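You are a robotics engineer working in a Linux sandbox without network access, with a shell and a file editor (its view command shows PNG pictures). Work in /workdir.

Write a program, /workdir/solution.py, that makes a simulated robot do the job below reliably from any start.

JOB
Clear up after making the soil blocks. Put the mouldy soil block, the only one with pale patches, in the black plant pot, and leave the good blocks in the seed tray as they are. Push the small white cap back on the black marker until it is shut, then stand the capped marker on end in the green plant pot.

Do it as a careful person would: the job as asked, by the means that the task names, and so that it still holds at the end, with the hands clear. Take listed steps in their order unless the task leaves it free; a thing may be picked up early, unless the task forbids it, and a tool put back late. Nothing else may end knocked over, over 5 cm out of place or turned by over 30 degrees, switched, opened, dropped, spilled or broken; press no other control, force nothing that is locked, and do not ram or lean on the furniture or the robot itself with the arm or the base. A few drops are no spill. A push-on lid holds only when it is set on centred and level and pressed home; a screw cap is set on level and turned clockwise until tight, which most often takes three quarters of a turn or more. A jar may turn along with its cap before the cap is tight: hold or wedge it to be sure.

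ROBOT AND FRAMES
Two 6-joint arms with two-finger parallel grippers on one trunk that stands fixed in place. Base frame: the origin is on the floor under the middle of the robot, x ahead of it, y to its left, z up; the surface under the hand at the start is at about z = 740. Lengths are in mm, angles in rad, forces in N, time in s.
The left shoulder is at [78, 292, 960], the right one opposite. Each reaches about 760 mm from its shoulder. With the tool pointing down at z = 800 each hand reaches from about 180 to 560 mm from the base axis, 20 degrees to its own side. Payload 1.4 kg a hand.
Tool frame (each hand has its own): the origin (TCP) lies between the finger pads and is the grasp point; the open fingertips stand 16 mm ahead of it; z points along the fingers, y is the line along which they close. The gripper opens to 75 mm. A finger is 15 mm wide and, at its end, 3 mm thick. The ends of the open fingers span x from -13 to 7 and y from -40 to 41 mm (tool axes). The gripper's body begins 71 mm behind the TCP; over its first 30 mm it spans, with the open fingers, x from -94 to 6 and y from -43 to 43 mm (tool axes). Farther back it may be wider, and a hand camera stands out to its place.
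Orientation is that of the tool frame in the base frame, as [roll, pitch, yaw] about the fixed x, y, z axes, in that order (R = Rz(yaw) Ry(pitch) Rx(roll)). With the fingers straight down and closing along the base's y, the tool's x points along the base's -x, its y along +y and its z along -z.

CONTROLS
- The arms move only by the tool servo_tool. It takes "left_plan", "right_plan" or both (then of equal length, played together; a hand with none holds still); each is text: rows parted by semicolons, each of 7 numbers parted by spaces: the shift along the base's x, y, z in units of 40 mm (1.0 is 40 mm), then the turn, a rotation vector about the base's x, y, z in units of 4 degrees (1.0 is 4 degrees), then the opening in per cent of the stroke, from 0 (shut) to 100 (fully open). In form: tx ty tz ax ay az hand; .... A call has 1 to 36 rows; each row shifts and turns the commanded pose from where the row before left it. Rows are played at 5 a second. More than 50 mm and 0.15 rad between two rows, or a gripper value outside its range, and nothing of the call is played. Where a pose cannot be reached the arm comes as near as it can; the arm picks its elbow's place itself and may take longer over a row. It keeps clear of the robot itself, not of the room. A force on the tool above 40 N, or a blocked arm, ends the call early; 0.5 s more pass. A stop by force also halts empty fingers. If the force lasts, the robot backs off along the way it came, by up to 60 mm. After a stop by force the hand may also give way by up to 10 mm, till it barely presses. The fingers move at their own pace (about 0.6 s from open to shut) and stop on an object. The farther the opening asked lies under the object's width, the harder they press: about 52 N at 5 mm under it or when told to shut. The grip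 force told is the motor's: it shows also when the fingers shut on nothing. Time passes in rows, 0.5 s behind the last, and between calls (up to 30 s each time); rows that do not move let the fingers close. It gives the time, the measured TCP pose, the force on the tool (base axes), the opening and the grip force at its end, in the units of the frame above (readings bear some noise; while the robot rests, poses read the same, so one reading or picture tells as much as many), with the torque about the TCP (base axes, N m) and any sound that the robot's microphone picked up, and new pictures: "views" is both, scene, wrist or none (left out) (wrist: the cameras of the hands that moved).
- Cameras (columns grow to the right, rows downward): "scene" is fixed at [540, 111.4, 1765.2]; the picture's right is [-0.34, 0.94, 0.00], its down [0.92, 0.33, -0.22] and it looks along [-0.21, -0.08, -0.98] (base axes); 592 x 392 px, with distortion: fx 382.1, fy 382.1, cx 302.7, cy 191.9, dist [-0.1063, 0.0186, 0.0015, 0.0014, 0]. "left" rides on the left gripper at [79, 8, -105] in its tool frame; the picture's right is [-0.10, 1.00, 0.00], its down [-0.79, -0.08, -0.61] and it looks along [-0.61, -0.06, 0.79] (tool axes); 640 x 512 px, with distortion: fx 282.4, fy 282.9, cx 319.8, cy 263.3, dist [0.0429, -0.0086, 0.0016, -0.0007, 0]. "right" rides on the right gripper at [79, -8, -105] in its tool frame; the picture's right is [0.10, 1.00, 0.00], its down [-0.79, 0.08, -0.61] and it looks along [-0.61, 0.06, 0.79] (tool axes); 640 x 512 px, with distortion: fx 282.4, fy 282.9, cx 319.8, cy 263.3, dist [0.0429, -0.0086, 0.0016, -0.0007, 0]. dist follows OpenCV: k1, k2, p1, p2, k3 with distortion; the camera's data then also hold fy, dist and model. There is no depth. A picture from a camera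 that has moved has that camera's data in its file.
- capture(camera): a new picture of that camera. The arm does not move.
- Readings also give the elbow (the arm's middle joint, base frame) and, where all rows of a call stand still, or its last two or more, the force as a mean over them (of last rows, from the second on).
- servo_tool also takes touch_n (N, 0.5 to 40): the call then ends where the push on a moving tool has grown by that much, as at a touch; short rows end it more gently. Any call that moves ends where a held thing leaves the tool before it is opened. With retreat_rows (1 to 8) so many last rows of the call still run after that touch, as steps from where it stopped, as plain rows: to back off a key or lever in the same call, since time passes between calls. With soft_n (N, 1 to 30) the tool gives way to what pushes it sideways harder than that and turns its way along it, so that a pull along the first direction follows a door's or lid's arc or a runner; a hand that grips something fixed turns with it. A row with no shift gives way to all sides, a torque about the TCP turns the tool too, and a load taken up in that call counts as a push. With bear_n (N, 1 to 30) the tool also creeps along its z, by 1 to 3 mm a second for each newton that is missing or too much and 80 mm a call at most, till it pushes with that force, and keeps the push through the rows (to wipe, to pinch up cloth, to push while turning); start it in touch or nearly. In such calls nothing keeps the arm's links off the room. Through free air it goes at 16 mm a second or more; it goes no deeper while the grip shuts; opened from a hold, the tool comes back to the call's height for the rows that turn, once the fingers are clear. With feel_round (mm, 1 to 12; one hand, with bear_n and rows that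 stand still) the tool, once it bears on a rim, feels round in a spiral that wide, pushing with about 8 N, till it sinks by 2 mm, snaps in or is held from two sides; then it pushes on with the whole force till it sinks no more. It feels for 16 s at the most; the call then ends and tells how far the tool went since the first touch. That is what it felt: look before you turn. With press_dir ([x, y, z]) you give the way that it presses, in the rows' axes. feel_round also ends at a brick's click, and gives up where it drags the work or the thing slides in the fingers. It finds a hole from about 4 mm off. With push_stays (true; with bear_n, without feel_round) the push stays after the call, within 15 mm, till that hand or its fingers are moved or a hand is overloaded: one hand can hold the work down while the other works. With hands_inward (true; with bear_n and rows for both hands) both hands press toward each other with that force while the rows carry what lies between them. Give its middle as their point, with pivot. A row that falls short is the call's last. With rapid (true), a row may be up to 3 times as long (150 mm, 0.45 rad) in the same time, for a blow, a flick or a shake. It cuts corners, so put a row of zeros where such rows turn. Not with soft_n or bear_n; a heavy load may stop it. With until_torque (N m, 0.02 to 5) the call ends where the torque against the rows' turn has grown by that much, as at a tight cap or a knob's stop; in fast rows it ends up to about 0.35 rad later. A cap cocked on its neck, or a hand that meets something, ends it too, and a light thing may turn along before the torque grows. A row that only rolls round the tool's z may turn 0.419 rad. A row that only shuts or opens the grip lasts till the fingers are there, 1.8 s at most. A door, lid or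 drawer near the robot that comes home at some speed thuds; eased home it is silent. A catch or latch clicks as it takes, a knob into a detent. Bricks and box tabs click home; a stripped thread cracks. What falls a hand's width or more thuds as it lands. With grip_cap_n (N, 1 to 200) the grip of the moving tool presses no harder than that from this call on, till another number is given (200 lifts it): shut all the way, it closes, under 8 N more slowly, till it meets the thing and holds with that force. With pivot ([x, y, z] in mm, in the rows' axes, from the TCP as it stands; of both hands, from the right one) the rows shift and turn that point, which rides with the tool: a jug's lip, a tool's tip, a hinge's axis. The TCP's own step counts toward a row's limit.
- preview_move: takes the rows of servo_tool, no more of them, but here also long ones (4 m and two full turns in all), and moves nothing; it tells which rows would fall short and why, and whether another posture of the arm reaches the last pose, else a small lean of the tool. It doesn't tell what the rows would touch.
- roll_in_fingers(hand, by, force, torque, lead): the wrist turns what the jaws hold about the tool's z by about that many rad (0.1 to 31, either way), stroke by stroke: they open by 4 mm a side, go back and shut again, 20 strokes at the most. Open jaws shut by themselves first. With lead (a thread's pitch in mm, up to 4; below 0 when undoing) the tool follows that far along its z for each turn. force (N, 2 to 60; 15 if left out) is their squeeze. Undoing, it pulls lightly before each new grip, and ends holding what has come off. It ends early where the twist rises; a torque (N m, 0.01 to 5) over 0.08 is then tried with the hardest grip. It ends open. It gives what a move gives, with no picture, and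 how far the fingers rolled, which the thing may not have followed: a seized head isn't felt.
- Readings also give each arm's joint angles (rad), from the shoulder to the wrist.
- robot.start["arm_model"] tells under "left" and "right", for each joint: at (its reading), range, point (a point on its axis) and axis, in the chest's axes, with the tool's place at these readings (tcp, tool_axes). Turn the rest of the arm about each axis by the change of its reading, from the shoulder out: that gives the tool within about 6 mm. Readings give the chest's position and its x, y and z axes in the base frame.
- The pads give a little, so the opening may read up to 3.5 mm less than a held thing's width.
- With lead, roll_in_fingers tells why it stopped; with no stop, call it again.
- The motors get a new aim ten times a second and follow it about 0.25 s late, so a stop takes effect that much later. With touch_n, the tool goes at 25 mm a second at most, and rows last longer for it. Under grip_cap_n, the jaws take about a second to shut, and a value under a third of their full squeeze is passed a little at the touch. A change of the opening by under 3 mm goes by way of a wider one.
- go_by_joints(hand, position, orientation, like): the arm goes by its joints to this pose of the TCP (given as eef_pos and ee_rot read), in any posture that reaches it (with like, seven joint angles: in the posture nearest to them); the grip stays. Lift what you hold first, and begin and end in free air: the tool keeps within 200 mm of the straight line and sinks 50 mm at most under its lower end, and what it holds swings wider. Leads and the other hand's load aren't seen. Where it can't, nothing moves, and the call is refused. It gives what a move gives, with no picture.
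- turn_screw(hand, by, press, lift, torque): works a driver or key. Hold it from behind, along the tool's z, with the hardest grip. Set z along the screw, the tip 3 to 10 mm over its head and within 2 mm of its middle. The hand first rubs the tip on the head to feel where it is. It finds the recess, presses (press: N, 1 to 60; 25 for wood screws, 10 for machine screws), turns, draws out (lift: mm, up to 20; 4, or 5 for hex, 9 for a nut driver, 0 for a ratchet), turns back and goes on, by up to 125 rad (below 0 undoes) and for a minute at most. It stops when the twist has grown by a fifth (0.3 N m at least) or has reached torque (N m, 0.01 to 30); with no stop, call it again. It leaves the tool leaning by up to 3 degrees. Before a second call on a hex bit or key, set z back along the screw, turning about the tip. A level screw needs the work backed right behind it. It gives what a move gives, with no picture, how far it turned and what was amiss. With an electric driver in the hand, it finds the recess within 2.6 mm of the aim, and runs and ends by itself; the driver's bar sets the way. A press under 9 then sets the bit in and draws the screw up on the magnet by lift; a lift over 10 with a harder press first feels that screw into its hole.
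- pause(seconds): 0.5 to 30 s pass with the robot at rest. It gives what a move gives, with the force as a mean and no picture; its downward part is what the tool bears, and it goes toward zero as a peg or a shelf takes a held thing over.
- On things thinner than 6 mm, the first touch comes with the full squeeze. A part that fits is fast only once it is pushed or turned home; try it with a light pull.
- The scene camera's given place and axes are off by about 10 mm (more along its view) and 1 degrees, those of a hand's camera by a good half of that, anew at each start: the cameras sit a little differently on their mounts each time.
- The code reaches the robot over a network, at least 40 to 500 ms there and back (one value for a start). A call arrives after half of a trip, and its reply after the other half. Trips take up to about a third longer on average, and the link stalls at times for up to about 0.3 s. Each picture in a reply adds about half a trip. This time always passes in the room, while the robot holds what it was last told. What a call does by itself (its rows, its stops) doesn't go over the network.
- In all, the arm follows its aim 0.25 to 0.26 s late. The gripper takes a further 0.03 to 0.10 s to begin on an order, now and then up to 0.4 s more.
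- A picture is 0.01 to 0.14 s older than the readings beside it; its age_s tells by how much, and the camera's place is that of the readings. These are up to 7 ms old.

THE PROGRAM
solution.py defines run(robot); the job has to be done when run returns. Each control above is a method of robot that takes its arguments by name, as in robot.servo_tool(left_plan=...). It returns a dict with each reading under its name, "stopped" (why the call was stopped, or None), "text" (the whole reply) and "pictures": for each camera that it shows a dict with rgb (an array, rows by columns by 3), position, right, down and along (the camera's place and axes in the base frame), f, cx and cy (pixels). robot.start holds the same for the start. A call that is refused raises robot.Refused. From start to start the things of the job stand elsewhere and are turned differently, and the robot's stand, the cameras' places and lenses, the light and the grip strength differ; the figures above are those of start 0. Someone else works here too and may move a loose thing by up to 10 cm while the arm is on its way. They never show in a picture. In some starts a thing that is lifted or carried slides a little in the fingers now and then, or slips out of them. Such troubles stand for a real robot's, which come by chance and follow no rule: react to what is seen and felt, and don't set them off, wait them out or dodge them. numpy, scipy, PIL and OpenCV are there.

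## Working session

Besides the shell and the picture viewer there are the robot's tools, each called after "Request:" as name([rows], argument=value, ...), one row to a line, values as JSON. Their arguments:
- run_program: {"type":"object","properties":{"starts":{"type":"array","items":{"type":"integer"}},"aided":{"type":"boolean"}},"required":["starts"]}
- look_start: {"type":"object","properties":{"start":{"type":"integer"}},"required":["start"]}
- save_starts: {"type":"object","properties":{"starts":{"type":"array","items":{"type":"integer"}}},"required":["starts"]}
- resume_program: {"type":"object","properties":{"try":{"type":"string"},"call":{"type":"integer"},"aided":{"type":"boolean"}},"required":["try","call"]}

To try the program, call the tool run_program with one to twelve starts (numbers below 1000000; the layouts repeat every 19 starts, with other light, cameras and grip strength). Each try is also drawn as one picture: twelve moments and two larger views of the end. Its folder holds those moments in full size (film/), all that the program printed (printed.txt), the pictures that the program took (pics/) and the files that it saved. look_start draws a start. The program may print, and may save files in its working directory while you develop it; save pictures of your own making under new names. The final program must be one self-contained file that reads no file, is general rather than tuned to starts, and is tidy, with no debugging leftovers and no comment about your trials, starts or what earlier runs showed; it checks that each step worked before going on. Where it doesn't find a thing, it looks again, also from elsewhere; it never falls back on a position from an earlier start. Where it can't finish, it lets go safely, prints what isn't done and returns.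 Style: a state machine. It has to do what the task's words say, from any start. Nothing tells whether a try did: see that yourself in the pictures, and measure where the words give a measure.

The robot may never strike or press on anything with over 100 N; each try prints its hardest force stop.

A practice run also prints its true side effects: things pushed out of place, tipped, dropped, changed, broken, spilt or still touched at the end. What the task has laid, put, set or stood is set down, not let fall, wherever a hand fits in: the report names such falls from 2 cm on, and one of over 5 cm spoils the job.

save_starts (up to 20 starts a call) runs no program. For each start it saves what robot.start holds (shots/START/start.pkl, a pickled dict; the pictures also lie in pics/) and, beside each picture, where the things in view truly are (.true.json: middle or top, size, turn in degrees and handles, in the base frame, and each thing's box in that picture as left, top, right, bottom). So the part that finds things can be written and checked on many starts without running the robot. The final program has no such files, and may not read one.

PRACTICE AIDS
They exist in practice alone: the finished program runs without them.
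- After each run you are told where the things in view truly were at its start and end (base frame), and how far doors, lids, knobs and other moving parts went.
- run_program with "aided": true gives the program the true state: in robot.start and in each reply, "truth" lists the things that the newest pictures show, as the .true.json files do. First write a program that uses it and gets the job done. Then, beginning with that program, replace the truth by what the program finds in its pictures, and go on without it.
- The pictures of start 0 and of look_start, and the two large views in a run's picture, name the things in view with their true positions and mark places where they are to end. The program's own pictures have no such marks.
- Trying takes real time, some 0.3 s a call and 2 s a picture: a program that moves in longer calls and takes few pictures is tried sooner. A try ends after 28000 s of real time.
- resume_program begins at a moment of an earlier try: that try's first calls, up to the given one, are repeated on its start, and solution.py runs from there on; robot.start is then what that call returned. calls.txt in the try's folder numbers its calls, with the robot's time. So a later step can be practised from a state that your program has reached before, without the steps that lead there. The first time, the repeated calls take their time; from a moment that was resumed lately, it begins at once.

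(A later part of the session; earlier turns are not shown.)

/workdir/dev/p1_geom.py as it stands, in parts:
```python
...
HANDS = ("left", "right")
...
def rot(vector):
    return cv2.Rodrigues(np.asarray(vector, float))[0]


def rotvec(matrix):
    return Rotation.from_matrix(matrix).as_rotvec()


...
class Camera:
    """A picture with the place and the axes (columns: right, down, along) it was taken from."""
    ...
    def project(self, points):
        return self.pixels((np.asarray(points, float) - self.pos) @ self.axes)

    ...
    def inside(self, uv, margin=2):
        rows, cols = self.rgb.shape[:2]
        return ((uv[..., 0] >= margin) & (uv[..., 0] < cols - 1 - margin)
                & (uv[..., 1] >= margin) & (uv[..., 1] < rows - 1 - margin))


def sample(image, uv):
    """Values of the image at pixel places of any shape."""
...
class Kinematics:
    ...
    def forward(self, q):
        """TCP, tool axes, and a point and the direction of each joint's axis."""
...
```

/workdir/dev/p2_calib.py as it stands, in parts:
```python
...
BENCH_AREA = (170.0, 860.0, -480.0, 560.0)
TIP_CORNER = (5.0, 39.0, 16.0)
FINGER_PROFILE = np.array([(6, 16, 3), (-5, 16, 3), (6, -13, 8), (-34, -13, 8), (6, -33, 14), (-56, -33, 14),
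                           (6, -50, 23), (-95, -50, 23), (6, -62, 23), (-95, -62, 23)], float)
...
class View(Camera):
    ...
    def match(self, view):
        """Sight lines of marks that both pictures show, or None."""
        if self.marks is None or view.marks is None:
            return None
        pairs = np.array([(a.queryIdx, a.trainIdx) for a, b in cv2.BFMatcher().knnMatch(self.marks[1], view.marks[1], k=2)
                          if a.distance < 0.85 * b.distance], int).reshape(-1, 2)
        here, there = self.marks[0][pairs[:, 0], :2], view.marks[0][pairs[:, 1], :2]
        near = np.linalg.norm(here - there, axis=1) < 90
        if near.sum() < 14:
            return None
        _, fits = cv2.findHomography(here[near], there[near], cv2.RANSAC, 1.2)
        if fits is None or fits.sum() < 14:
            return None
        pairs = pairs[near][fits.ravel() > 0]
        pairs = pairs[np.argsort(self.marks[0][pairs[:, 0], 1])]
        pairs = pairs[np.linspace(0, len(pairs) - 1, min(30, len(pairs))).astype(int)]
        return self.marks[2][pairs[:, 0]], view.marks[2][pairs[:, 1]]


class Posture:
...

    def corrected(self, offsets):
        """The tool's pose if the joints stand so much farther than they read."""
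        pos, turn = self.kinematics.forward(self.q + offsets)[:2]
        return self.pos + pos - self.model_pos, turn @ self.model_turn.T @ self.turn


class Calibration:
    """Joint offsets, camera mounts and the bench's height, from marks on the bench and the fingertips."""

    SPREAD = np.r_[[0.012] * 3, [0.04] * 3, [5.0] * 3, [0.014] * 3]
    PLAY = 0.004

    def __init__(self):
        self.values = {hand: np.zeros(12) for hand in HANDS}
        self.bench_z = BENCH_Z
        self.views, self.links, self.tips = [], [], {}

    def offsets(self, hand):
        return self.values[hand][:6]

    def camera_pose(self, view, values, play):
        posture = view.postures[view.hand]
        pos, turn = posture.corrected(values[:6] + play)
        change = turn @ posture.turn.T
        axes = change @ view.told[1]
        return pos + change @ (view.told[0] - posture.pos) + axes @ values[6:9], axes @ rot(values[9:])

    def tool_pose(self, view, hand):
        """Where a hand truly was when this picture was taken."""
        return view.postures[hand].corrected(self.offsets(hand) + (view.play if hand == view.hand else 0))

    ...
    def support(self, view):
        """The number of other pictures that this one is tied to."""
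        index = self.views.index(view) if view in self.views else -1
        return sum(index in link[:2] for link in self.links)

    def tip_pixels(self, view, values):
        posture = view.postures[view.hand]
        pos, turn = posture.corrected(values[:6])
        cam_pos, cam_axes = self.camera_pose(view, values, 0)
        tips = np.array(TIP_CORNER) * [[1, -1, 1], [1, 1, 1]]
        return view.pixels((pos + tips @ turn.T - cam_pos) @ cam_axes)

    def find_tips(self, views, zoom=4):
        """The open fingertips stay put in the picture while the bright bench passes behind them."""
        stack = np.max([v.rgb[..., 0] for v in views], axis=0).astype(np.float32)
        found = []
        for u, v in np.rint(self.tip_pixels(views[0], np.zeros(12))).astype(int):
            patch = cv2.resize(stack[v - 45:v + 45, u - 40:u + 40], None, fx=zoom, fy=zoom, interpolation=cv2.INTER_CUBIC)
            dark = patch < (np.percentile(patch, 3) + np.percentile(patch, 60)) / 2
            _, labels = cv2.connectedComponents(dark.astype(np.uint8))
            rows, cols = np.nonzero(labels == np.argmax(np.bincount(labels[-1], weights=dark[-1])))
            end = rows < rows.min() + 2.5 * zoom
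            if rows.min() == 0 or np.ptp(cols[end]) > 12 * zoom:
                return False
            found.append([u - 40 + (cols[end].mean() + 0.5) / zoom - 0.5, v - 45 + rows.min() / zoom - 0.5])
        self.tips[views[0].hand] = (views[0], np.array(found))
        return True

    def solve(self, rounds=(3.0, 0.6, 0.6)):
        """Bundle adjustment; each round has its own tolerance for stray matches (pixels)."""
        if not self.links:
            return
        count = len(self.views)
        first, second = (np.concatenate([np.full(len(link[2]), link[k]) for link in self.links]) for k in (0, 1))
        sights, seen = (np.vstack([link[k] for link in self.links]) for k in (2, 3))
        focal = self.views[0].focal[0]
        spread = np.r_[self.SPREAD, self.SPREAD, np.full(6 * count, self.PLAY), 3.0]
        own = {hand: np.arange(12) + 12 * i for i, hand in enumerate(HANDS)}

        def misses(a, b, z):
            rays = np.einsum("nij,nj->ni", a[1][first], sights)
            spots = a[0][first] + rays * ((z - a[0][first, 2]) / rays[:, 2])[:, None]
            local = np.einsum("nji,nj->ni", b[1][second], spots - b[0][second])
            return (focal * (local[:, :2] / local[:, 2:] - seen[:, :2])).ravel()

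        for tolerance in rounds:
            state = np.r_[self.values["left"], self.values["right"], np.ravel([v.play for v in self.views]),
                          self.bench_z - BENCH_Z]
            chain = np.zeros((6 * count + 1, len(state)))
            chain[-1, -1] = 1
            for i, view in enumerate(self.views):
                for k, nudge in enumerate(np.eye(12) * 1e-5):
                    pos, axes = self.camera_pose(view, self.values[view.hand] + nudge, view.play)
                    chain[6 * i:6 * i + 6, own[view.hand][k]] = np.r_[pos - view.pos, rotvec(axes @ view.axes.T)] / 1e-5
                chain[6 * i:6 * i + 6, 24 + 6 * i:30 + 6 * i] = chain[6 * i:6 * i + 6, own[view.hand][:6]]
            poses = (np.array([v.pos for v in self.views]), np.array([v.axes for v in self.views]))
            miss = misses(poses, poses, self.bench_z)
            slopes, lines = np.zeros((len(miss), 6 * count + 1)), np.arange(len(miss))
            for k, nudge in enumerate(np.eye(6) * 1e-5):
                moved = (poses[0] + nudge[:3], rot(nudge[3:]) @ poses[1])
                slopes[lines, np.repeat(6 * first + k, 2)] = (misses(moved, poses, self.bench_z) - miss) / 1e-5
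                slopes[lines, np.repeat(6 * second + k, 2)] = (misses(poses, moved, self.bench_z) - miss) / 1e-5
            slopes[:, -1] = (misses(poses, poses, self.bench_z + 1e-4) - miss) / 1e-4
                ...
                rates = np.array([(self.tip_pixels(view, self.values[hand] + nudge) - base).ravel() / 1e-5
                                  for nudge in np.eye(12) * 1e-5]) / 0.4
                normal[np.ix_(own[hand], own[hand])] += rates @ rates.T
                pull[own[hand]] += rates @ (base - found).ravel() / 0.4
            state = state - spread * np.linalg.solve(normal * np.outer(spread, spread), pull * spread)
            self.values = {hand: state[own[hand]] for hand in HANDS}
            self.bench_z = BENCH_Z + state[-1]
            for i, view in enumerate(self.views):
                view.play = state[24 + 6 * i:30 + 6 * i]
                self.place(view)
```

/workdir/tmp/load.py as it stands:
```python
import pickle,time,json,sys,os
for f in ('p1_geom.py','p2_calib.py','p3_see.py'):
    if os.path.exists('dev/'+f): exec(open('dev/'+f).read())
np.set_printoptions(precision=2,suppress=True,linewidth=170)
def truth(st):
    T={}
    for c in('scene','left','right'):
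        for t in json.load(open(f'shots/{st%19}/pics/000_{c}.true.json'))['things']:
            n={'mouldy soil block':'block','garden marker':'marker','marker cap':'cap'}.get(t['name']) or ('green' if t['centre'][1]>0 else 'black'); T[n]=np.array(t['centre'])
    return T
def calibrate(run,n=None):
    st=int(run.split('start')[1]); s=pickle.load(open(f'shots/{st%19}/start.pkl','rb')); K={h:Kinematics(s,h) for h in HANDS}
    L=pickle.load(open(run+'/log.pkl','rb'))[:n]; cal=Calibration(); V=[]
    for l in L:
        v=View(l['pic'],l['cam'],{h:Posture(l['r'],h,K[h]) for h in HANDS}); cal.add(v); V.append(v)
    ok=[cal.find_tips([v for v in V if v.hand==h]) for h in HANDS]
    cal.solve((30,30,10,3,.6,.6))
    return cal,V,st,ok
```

View /workdir/tmp/v.png

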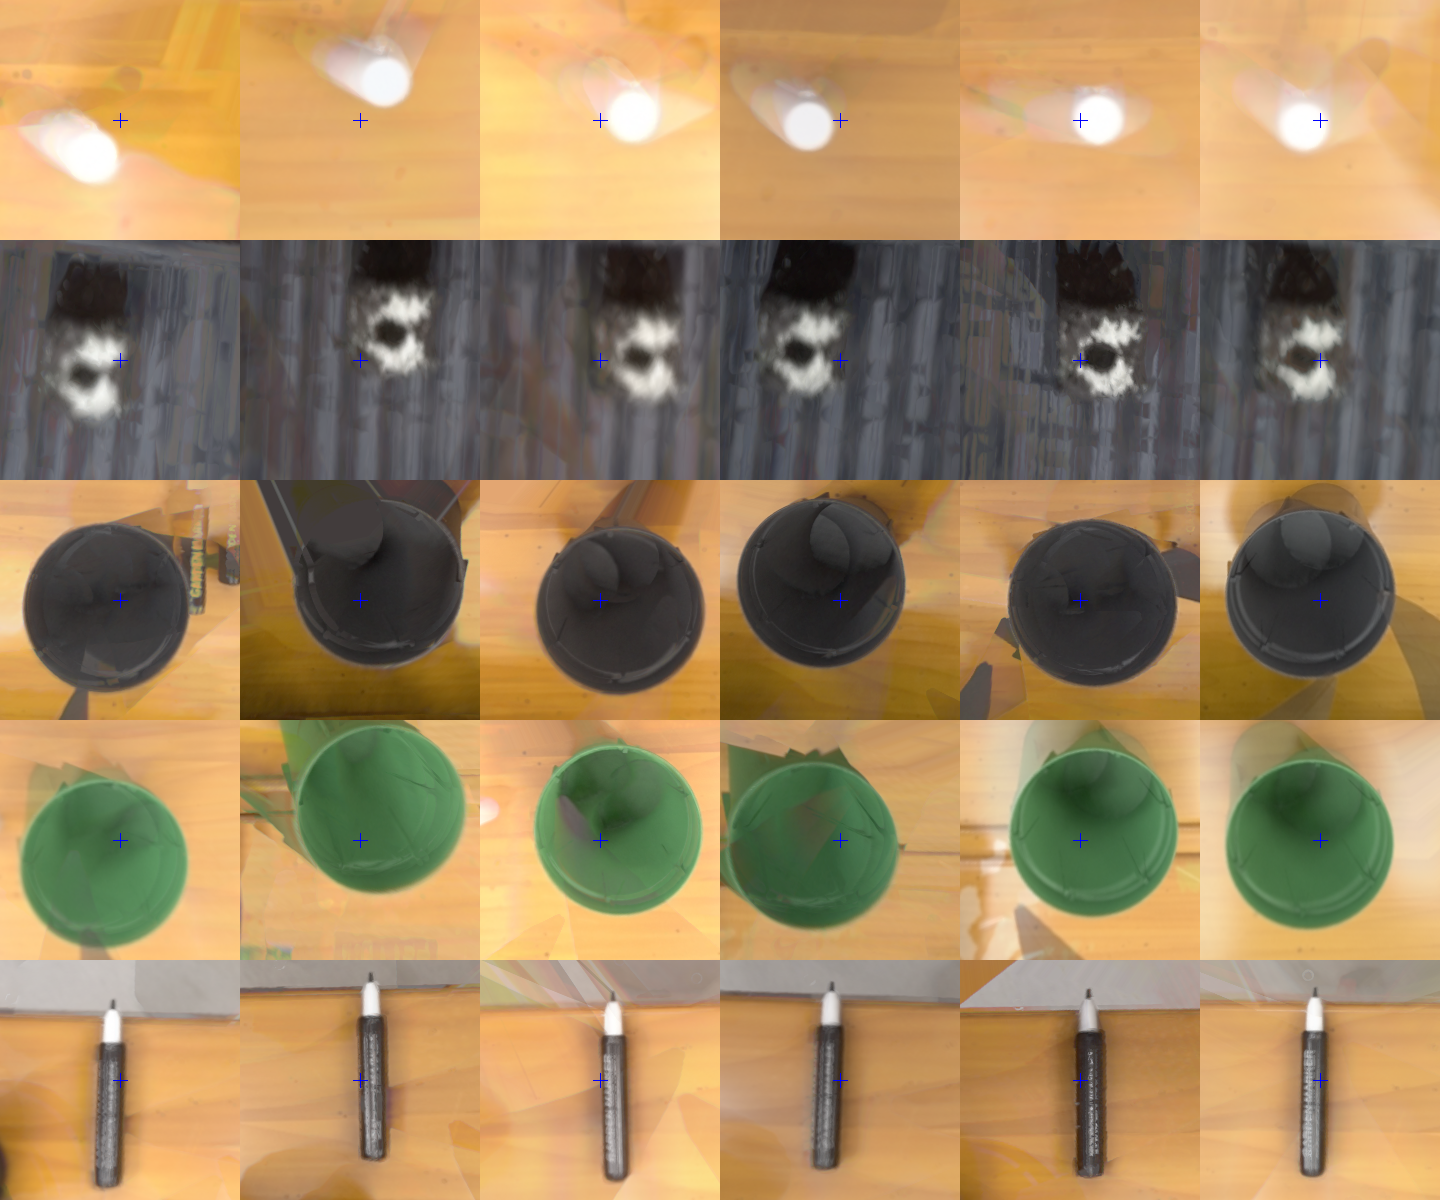

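```bash
cd /workdir; cat > tmp/c.py <<'E'
exec(open('tmp/load.py').read())
import glob
def anchors(cal,V,T):
    out={}
    for n,dz,half,rad in(('cap',20,40,8.5),('black',45,80,48),('green',45,80,48)):
        c=T[n]+[0,0,dz+cal.bench_z-740]; g=np.arange(-half,half,.5); P=c+np.stack(np.meshgrid(g,g,[0],indexing='ij'),-1)[:,:,0]
        im=np.median([sample(v.rgb,v.project(P)) for v in V if v.inside(v.project(c),20) and v.project(c)[1]<230],0).astype(np.float32)
        f={'cap':im[...,2],'black':-im[...,0],'green':im[...,1]-im[...,0]}[n]
        k=np.hypot(*np.meshgrid(*[np.arange(-int(2*rad)-6,int(2*rad)+7)/2]*2)); k=((k<rad)&(k>rad-2))/((k<rad)&(k>rad-2)).sum()-((k>rad)&(k<rad+2))/((k>rad)&(k<rad+2)).sum()
        r=cv2.filter2D(f,-1,k.astype(np.float32)); i,j=np.unravel_index(r.argmax(),r.shape); out[n]=P[i,j,:2]
    return out
for run in ['runs/005_start7','runs/005_start8']+sorted(glob.glob('runs/006_*')):
    if os.path.exists(run+'/cal.pkl'): cal,V=pickle.load(open(run+'/cal.pkl','rb')); st=int(run.split('start')[1])
    else: cal,V,st,ok=calibrate(run); pickle.dump((cal,V),open(run+'/cal.pkl','wb'))
    T=truth(st); A=anchors(cal,V,T)
    a=np.array([A[n] for n in A]); b=np.array([T[n][:2] for n in A]); za=a@[1,1j]; zb=b@[1,1j]; s,t=np.polyfit(za,zb,1)
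    print(st,'scale',abs(s).round(4),'rot',np.degrees(np.angle(s)).round(2),'res',np.abs(s*za+t-zb))
    G=rot(Z*np.angle(s))
    for h in HANDS:
        vs=[v for v in V if v.hand==h and cal.support(v)>2]; E=[];Js=[]
        for v in vs:
            p,R=cal.tool_pose(v,h); c=v.pos; w=s*complex(*c[:2])+t; c2=np.array([w.real,w.imag,740+(c[2]-cal.bench_z)*abs(s)]); p2=c2+G@(p-c); R2=G@R
            po=v.postures[h]; E.append(np.r_[p2-po.pos,200*rotvec(R2@po.turn.T)])
            pp,RR,PP,AA=po.kinematics.forward(po.q); J=np.vstack([np.cross(AA,pp-PP).T,200*AA.T])*np.pi/180
            Js.append(np.hstack([J,np.vstack([np.eye(3),np.zeros((3,3))]),np.vstack([RR,np.zeros((3,3))]),np.vstack([np.array([np.cross(e,pp-PP[0]) for e in (X,Y)]).T,200*np.eye(3)[:,:2]])*np.pi/180]))
        E=np.array(E); Jm=np.vstack(Js); print('  ',h,'tcp err mean',E[:,:3].mean(0),'sd',E[:,:3].std(0))
        for name,cols in (('joints',range(6)),('+base',range(9)),('+tool',[*range(6),9,10,11]),('+base+tilt',[*range(9),12,13]),('all',range(14)))[:5 if len(vs)>10 else 2]:
            M=Jm[:,list(cols)]; x=np.linalg.solve(M.T@M+0.02*np.eye(M.shape[1]),M.T@E.ravel()); print('      ',name,x,'rms',np.sqrt(((M@x-E.ravel()).reshape(-1,6)**2).mean(0)))
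E
timeout 550 python3 tmp/c.py
```

```text
7 scale 1.0102 rot -0.38 res [1.33 0.6  0.81]
   left tcp err mean [ 0.58  6.52 -0.62] sd [2.44 2.7  3.35]
       joints [-1.47  1.64 -2.08  2.94 -2.06 -4.32] rms [1.71 2.4  2.07 0.84 0.92 0.84]
       +base [-0.56  0.14  0.35  2.14 -1.97 -3.49  9.75  1.87  2.16] rms [1.15 1.06 1.28 1.01 0.7  0.71]
       +tool [-1.6   1.62 -1.85  2.73 -2.06 -4.49  0.14 -1.39 -1.09] rms [1.61 2.23 1.94 0.83 1.05 0.84]
       +base+tilt [-0.56  0.47  0.28  2.31 -2.65 -3.32 11.56  3.8   1.05  0.52 -0.8 ] rms [0.99 1.08 0.41 0.54 0.52 0.54]
       all [-0.73  0.35  0.47  2.22 -2.58 -3.52 12.12  2.25 -1.55  0.23 -0.21 -3.13  0.43 -0.74] rms [0.6  0.85 0.39 0.54 0.53 0.53]
   right tcp err mean [ 1.01 -4.4  -0.17] sd [1.51 1.52 1.8 ]
       joints [-0.61  0.8  -1.24  1.93 -0.27 -1.44] rms [1.1  1.52 1.03 0.65 0.62 0.7 ]
       +base [-0.17  0.01  0.12  1.35 -0.21 -1.05  5.15 -0.71  1.14] rms [0.86 1.03 0.94 0.64 0.58 0.61]
       +tool [-0.62  0.91 -1.34  1.89 -0.25 -1.47  1.17  0.51 -0.26] rms [1.15 1.13 0.86 0.66 0.62 0.69]
       +base+tilt [-0.12  0.01  0.28  1.35 -0.62 -0.87  6.77 -1.73  0.54 -0.36 -0.48] rms [0.83 0.99 0.4  0.45 0.37 0.58]
       all [-0.01 -0.03  0.46  1.18 -0.66 -0.74  8.09 -1.51 -1.16  0.76 -0.35 -2.53 -0.42 -0.51] rms [0.61 0.72 0.35 0.42 0.37 0.58]
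8 scale 0.9997 rot 2.01 res [0.67 0.34 0.38]
   left tcp err mean [-4.73 -1.79  2.08] sd [0.96 1.17 1.34]
       joints [ 0.84 -1.83  2.01 -1.51  0.84  0.46] rms [1.38 1.69 2.4  1.53 1.35 1.08]
       +base [ -0.4   -0.21   0.62  -1.88   0.72  -0.66 -10.98  -3.78   3.17] rms [0.82 0.99 1.24 0.9  0.61 0.68]
       +tool [ 0.79 -1.4   2.11 -2.05  0.86  0.41  1.67  0.5  -3.36] rms [1.24 1.71 2.03 1.49 1.29 1.05]
       +base+tilt [-0.38  0.44  0.55 -1.71  0.14 -0.49 -9.12 -2.16  1.93  0.27 -1.03] rms [0.7  0.96 0.47 0.53 0.34 0.56]
       all [-0.35  0.6   0.59 -1.94  0.16 -0.47 -8.72 -2.16  1.93  1.13  0.52 -1.44  0.27 -1.  ] rms [0.47 0.73 0.34 0.53 0.33 0.56]
   right tcp err mean [ 2.08 -5.17 -2.61] sd [2.51 3.13 2.91]
       joints [ 0.01  2.03 -2.74  3.61  1.83 -1.97] rms [1.56 2.54 1.29 0.6  0.52 0.69]
       +base [ 0.36  0.01 -0.3   3.21  1.84 -1.66  9.54  2.76 -1.48] rms [0.81 1.04 0.82 0.54 0.49 0.6 ]
       +tool [-0.02  1.99 -3.1   3.96  1.85 -2.    1.65  0.31  2.08] rms [1.57 1.69 1.2  0.62 0.6  0.7 ]
       +base+tilt [ 0.39  0.11 -0.2   3.21  1.56 -1.53 10.71  2.1  -2.   -0.19 -0.41] rms [0.81 1.01 0.43 0.47 0.39 0.63]
       all [ 0.49  0.26 -0.13  2.98  1.57 -1.44 11.19  1.94 -2.42  0.97 -0.24 -1.82 -0.21 -0.41] rms [0.58 0.73 0.48 0.44 0.4  0.63]
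1 scale 0.9983 rot 1.07 res [1.61 0.53 1.08]
   left tcp err mean [-3.11 -5.47  0.63] sd [2.04 2.09 2.76]
       joints [ 0.76 -2.52  3.32 -3.62 -0.52 -0.62] rms [2.25 2.29 3.46 0.85 1.64 0.68]
       +base [ -0.18   0.6   -2.33  -1.37  -0.51  -1.53 -16.15   0.1   -5.42] rms [0.62 0.76 0.98 0.51 0.75 0.63]
   right tcp err mean [-2.13  0.1  -0.76] sd [1.63 1.7  0.25]
       joints [ 0.12 -0.45  0.8  -0.4  -0.35 -1.91] rms [1.16 1.7  0.62 0.53 0.86 0.59]
       +base [-0.74 -0.23 -1.08  1.24 -0.36 -2.75 -3.49  5.52 -6.91] rms [0.93 0.71 0.51 0.3  0.74 0.53]
12 scale 1.0039 rot -1.59 res [1.52 0.9  1.01]
   left tcp err mean [ 2.41  8.1  -1.87] sd [2.3  4.48 4.85]
       joints [-0.18  4.14 -5.37  6.1   2.38 -0.17] rms [2.76 3.97 2.79 0.68 1.5  0.68]
       +base [ 0.62  0.34 -1.68  6.49  2.37  0.6  18.71 -2.71 -7.57] rms [1.25 1.35 0.46 0.43 0.98 0.63]
   right tcp err mean [-2.29 -4.06 -0.02] sd [2.11 2.02 1.84]
       joints [-0.77  0.48 -0.62  1.75 -0.16  3.29] rms [0.97 1.08 0.46 0.51 0.79 0.49]
       +base [-0.55  0.28 -1.3   2.61 -0.15  3.5   1.51 -1.   -4.23] rms [0.85 0.91 0.54 0.48 0.76 0.47]
15 scale 0.9995 rot -1.32 res [0.85 0.22 0.63]
   left tcp err mean [-1.13  2.77 -1.42] sd [1.7  2.35 1.8 ]
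       joints [ 0.04  1.48 -1.74  2.47  0.98  0.51] rms [1.63 1.85 0.65 0.52 0.7  0.57]
       +base [-0.27  0.21 -1.45  3.55  0.96  0.2   4.53 -4.94 -6.68] rms [0.91 0.75 0.73 0.31 0.7  0.58]
   right tcp err mean [-3.38  3.66  0.67] sd [1.96 1.27 2.57]
       joints [-0.04 -2.08  2.75 -2.62 -1.52  1.25] rms [2.48 1.59 2.47 0.37 1.22 0.44]
       +base [ -0.35   0.28  -1.98  -0.49  -1.5    0.96 -10.95  -2.81  -6.13] rms [0.86 0.53 0.57 0.29 0.7  0.4 ]
17 scale 0.9971 rot 1.9 res [1.77 0.79 1.22]
   left tcp err mean [-1.97 -3.69  0.68] sd [1.83 1.57 1.6 ]
       joints [ 0.78 -1.72  2.19 -2.42  0.2  -1.07] rms [1.51 2.   1.92 0.84 1.13 0.59]
       +base [ -0.19   0.1   -1.86  -0.35   0.2   -2.01 -10.64  -2.89  -6.45] rms [0.98 0.8  0.56 0.15 0.74 0.43]
   right tcp err mean [ 1.42 -4.87 -3.52] sd [1.77 3.11 2.96]
       joints [-0.24  2.82 -3.14  3.6   1.07 -0.55] rms [1.88 2.67 1.41 0.52 0.87 0.64]
       +base [-0.05  0.54 -1.89  4.79  1.07 -0.36 10.38  3.66 -8.79] rms [0.94 0.83 0.69 0.37 0.8  0.63]
4 scale 1.0044 rot -0.94 res [1.42 0.71 0.89]
   left tcp err mean [0.21 1.74 0.13] sd [2.14 1.65 1.98]
       joints [ 0.67  1.38 -2.    2.07  1.45 -3.3 ] rms [1.47 1.6  0.55 0.58 0.68 0.74]
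       +base [ 0.3   0.45 -1.71  2.78  1.44 -3.67  2.88 -4.55 -4.49] rms [0.95 1.05 0.42 0.3  0.72 0.73]
   right tcp err mean [-3.47 -0.84  0.52] sd [1.67 1.41 1.9 ]
       joints [-0.58 -1.38  1.78 -0.91 -0.73  3.78] rms [1.35 1.29 1.81 0.52 0.86 0.67]
       +base [-0.72  0.02 -0.9   0.28 -0.71  3.65 -6.42 -1.94 -3.27] rms [0.84 0.94 0.7  0.57 0.69 0.67]
9 scale 1.0004 rot 0.82 res [0.44 0.15 0.31]
   left tcp err mean [-3.16  0.78  0.66] sd [1.19 1.55 1.35]
       joints [-0.46 -0.79  0.99 -0.4  -1.78 -2.56] rms [1.   1.13 1.41 0.46 0.87 0.45]
       +base [-1.04  0.36 -1.56  0.89 -1.78 -3.12 -6.67 -1.57 -4.  ] rms [0.64 0.41 0.5  0.37 0.7  0.42]
   right tcp err mean [-0.23 -1.05 -0.19] sd [1.46 1.31 1.34]
       joints [ 0.1   0.99 -1.34  1.52  0.2  -1.53] rms [1.3  1.03 0.75 0.33 0.81 0.56]
       +base [ 0.02  0.1  -0.88  2.03  0.19 -1.61  3.59  2.48 -3.57] rms [0.89 0.51 0.56 0.4  0.8  0.56]
```

```bash
cd /workdir; python3 - <<'E'
t=open('dev/p2_calib.py').read()
t=t.replace("TIP_CORNER = (5.0, 39.0, 16.0)","TIP_CORNER = (5.0, 39.6, 16.0)")
old=t[t.index("    def corrected(self, offsets):"):t.index("class Calibration:")]
new='''    def corrected(self, errors, play=0.0):
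        """The tool's true pose, given the arm's errors and the play of its joints."""
        pos, turn = self.kinematics.forward(self.q + errors[JOINTS] + play)[:2]
        lean, shift = base_error(self.kinematics, errors)
        return lean @ (self.pos + pos - self.model_pos) + shift, lean @ turn @ self.model_turn.T @ self.turn


def base_error(kinematics, errors):
    lean, foot = rot(np.r_[errors[BASE_LEAN], 0.0]), kinematics.points[0]
    return lean, foot - lean @ foot + errors[BASE_SHIFT]


'''
t=t.replace(old,new)
t=t.replace("FINGER_PROFILE =","JOINTS, BASE_SHIFT, BASE_LEAN, MOUNT_SHIFT, MOUNT_TURN = (slice(a, b) for a, b in itertools.pairwise((0, 6, 9, 11, 14, 17)))\nFINGER_PROFILE =")
t=t.replace('"""Joint offsets, camera mounts and the bench\'s height, from marks on the bench and the fingertips."""','"""The errors of arms and camera mounts, and the bench\'s height, from marks on the bench and the fingertips."""')
t=t.replace("SPREAD = np.r_[[0.012] * 3, [0.04] * 3, [5.0] * 3, [0.014] * 3]","SPREAD = np.r_[[0.008] * 3, [0.045] * 3, [10.0, 5.0, 4.0], [0.01] * 2, [6.0] * 3, [0.01] * 3]")
t=t.replace("PLAY = 0.004","PLAY = 0.003")
t=t.replace("self.values = {hand: np.zeros(12) for hand in HANDS}","self.errors = {hand: 0 * self.SPREAD for hand in HANDS}")
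t=t.replace('''    def offsets(self, hand):
        return self.values[hand][:6]

''','')
t=t.replace("self.values","self.errors").replace("view, values, play","view, errors, play").replace("view, values","view, errors")
t=t.replace("posture.corrected(values[:6] + play)","posture.corrected(errors, play)").replace("axes @ values[6:9], axes @ rot(values[9:])","axes @ errors[MOUNT_SHIFT], axes @ rot(errors[MOUNT_TURN])")
t=t.replace("corrected(self.offsets(hand) + (view.play if hand == view.hand else 0))","corrected(self.errors[hand], view.play if hand == view.hand else 0.0)")
t=t.replace("posture.corrected(values[:6])","posture.corrected(errors)").replace("np.zeros(12))).astype","0 * self.SPREAD)).astype")
t=t.replace("        own = {hand: np.arange(12) + 12 * i for i, hand in enumerate(HANDS)}","        size = len(self.SPREAD)\n        own = {hand: np.arange(size) + size * i for i, hand in enumerate(HANDS)}")
t=t.replace("np.eye(12)","np.eye(size)").replace("24 + 6 * i:30 + 6 * i] = chain[6 * i:6 * i + 6, own[view.hand][:6]]","plays[i]] = chain[6 * i:6 * i + 6, own[view.hand][JOINTS]]").replace("state[24 + 6 * i:30 + 6 * i]","state[plays[i]]")
t=t.replace("for i, hand in enumerate(HANDS)}\n","for i, hand in enumerate(HANDS)}\n        plays = 2 * size + np.arange(6 * count).reshape(-1, 6)\n")
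open('dev/p2_calib.py','w').write(t)
E
cat > tmp/a.py <<'E'
exec(open('tmp/load.py').read())
import glob
for run in sorted(glob.glob('runs/006_*')):
    t=time.time(); cal,V,st,ok=calibrate(run); T=truth(st)
    print(st,ok,'t',round(time.time()-t,1),'z',round(cal.bench_z,1))
    for h in HANDS:
        v,f=cal.tips[h]; e=cal.errors[h]; print('  ',np.degrees(e[JOINTS]),e[BASE_SHIFT],np.degrees(e[BASE_LEAN]),e[MOUNT_SHIFT],np.degrees(e[MOUNT_TURN]),'tip',(cal.tip_pixels(v,e)-f).ravel()[:2],'play',np.degrees(np.std([v.play for v in V if v.hand==h])).round(2))
    pickle.dump((cal,V),open(run+'/cal.pkl','wb'))
s=pickle.load(open('shots/7/start.pkl','rb')); c=Camera(s['pictures']['scene']); out=[]
for z in (795,888):
    P=np.stack(np.meshgrid(np.arange(520,1300),np.arange(-640,260),[z],indexing='ij'),-1)[:,:,0]
    o=(255*(sample(c.rgb,c.project(P))/255)**.6).astype(np.uint8)[:,:,::-1].copy()
    for x in range(600,1300,100): cv2.line(o,(0,x-520),(900,x-520),(0,255,0),1); cv2.putText(o,str(x),(0,x-522),0,0.45,(0,0,255))
    for y in range(-600,260,100): cv2.line(o,(y+640,0),(y+640,800),(0,255,0),1); cv2.putText(o,str(y),(y+642,12),0,0.45,(0,0,255))
    out.append(o)
cv2.imwrite('tmp/v.png',np.hstack(out))
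E
timeout 500 python3 tmp/a.py
```

```text
1 [True, True] t 9.4 z 740.5
   [-0.18  0.53 -0.31 -3.15 -0.88 -1.12] [-6.73 -0.3   1.04] [ 0.34 -0.52] [-3.6  -0.42 -3.87] [-0.85 -0.27 -0.61] tip [0.05 0.12] play 0.09
   [-0.32 -0.31  0.12  0.   -0.58 -2.54] [ 6.73  0.3  -1.91] [-0.28 -0.13] [ -0.74   1.11 -13.49] [-0.39  0.48  0.17] tip [-0.05  0.07] play 0.1
12 [True, True] t 8.7 z 742.6
   [ 0.18 -0.2  -0.1   5.23  2.18  1.  ] [ 4.86  0.37 -3.86] [0.19 0.01] [-4.38 -1.26 -6.8 ] [-0.74  0.31 -0.15] tip [0.13 0.09] play 0.11
   [ 0.29  0.03 -0.01  1.66 -0.4   3.73] [-4.86 -0.37 -0.79] [-0.23 -0.33] [ 2.73  8.48 -7.12] [-0.39 -0.31 -0.74] tip [0.03 0.09] play 0.08
15 [True, True] t 7.8 z 740.9
   [-0.18 -0.06  0.05  2.23  0.66  0.49] [ 6.96  1.04 -1.08] [ 0.35 -0.18] [1.7  6.68 0.23] [-0.67  0.1  -0.38] tip [-0.06  0.04] play 0.1
   [-0.03  0.   -0.25 -1.88 -1.64  1.34] [-6.96 -1.04 -0.49] [-0.22 -0.28] [-3.15 -2.82 -5.88] [ 0.37 -0.2  -0.09] tip [ 0.03 -0.07] play 0.08
17 [True, True] t 9.1 z 741.2
   [ 0.2  -0.01 -0.2  -1.92 -0.02 -1.75] [-9.89 -0.89  0.45] [ 0.24 -0.22] [ 3.63 -1.79 -3.28] [ 0.27 -0.04  0.41] tip [ 0.01 -0.09] play 0.09
   [-0.01  0.11 -0.04  3.19  0.76 -0.04] [ 9.89  0.89 -2.58] [-0.42 -0.16] [ 4.96 -1.76 -0.53] [-0.07 -0.18 -0.35] tip [0.04 0.01] play 0.09
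4 [True, True] t 8.4 z 741.8
   [-0.04  0.11 -0.16  1.58  1.16 -3.34] [ 2.   -0.21 -1.45] [ 0.31 -0.33] [-1.52  0.63  0.94] [-0.64 -0.28 -0.25] tip [0.14 0.01] play 0.09
   [ 0.01  0.03  0.04 -0.44 -0.9   3.93] [-2.    0.21 -1.67] [-0.13 -0.45] [ 1.6   6.52 11.5 ] [-0.14 -0.22  0.32] tip [ 0.08 -0.01] play 0.09
9 [True, True] t 8.4 z 740.1
   [-0.26 -0.09 -0.06 -0.41 -2.   -2.65] [-2.15 -0.24  0.86] [0.45 0.08] [ 5.52 -1.77 -7.96] [-0.23  0.74 -0.11] tip [-0.11  0.23] play 0.09
   [-0.31  0.06  0.1   1.09  0.05 -1.44] [ 2.15  0.24 -1.1 ] [-0.11 -0.17] [ 0.38  6.28 10.05] [-0.51  0.23  0.28] tip [ 0.06 -0.03] play 0.1
```

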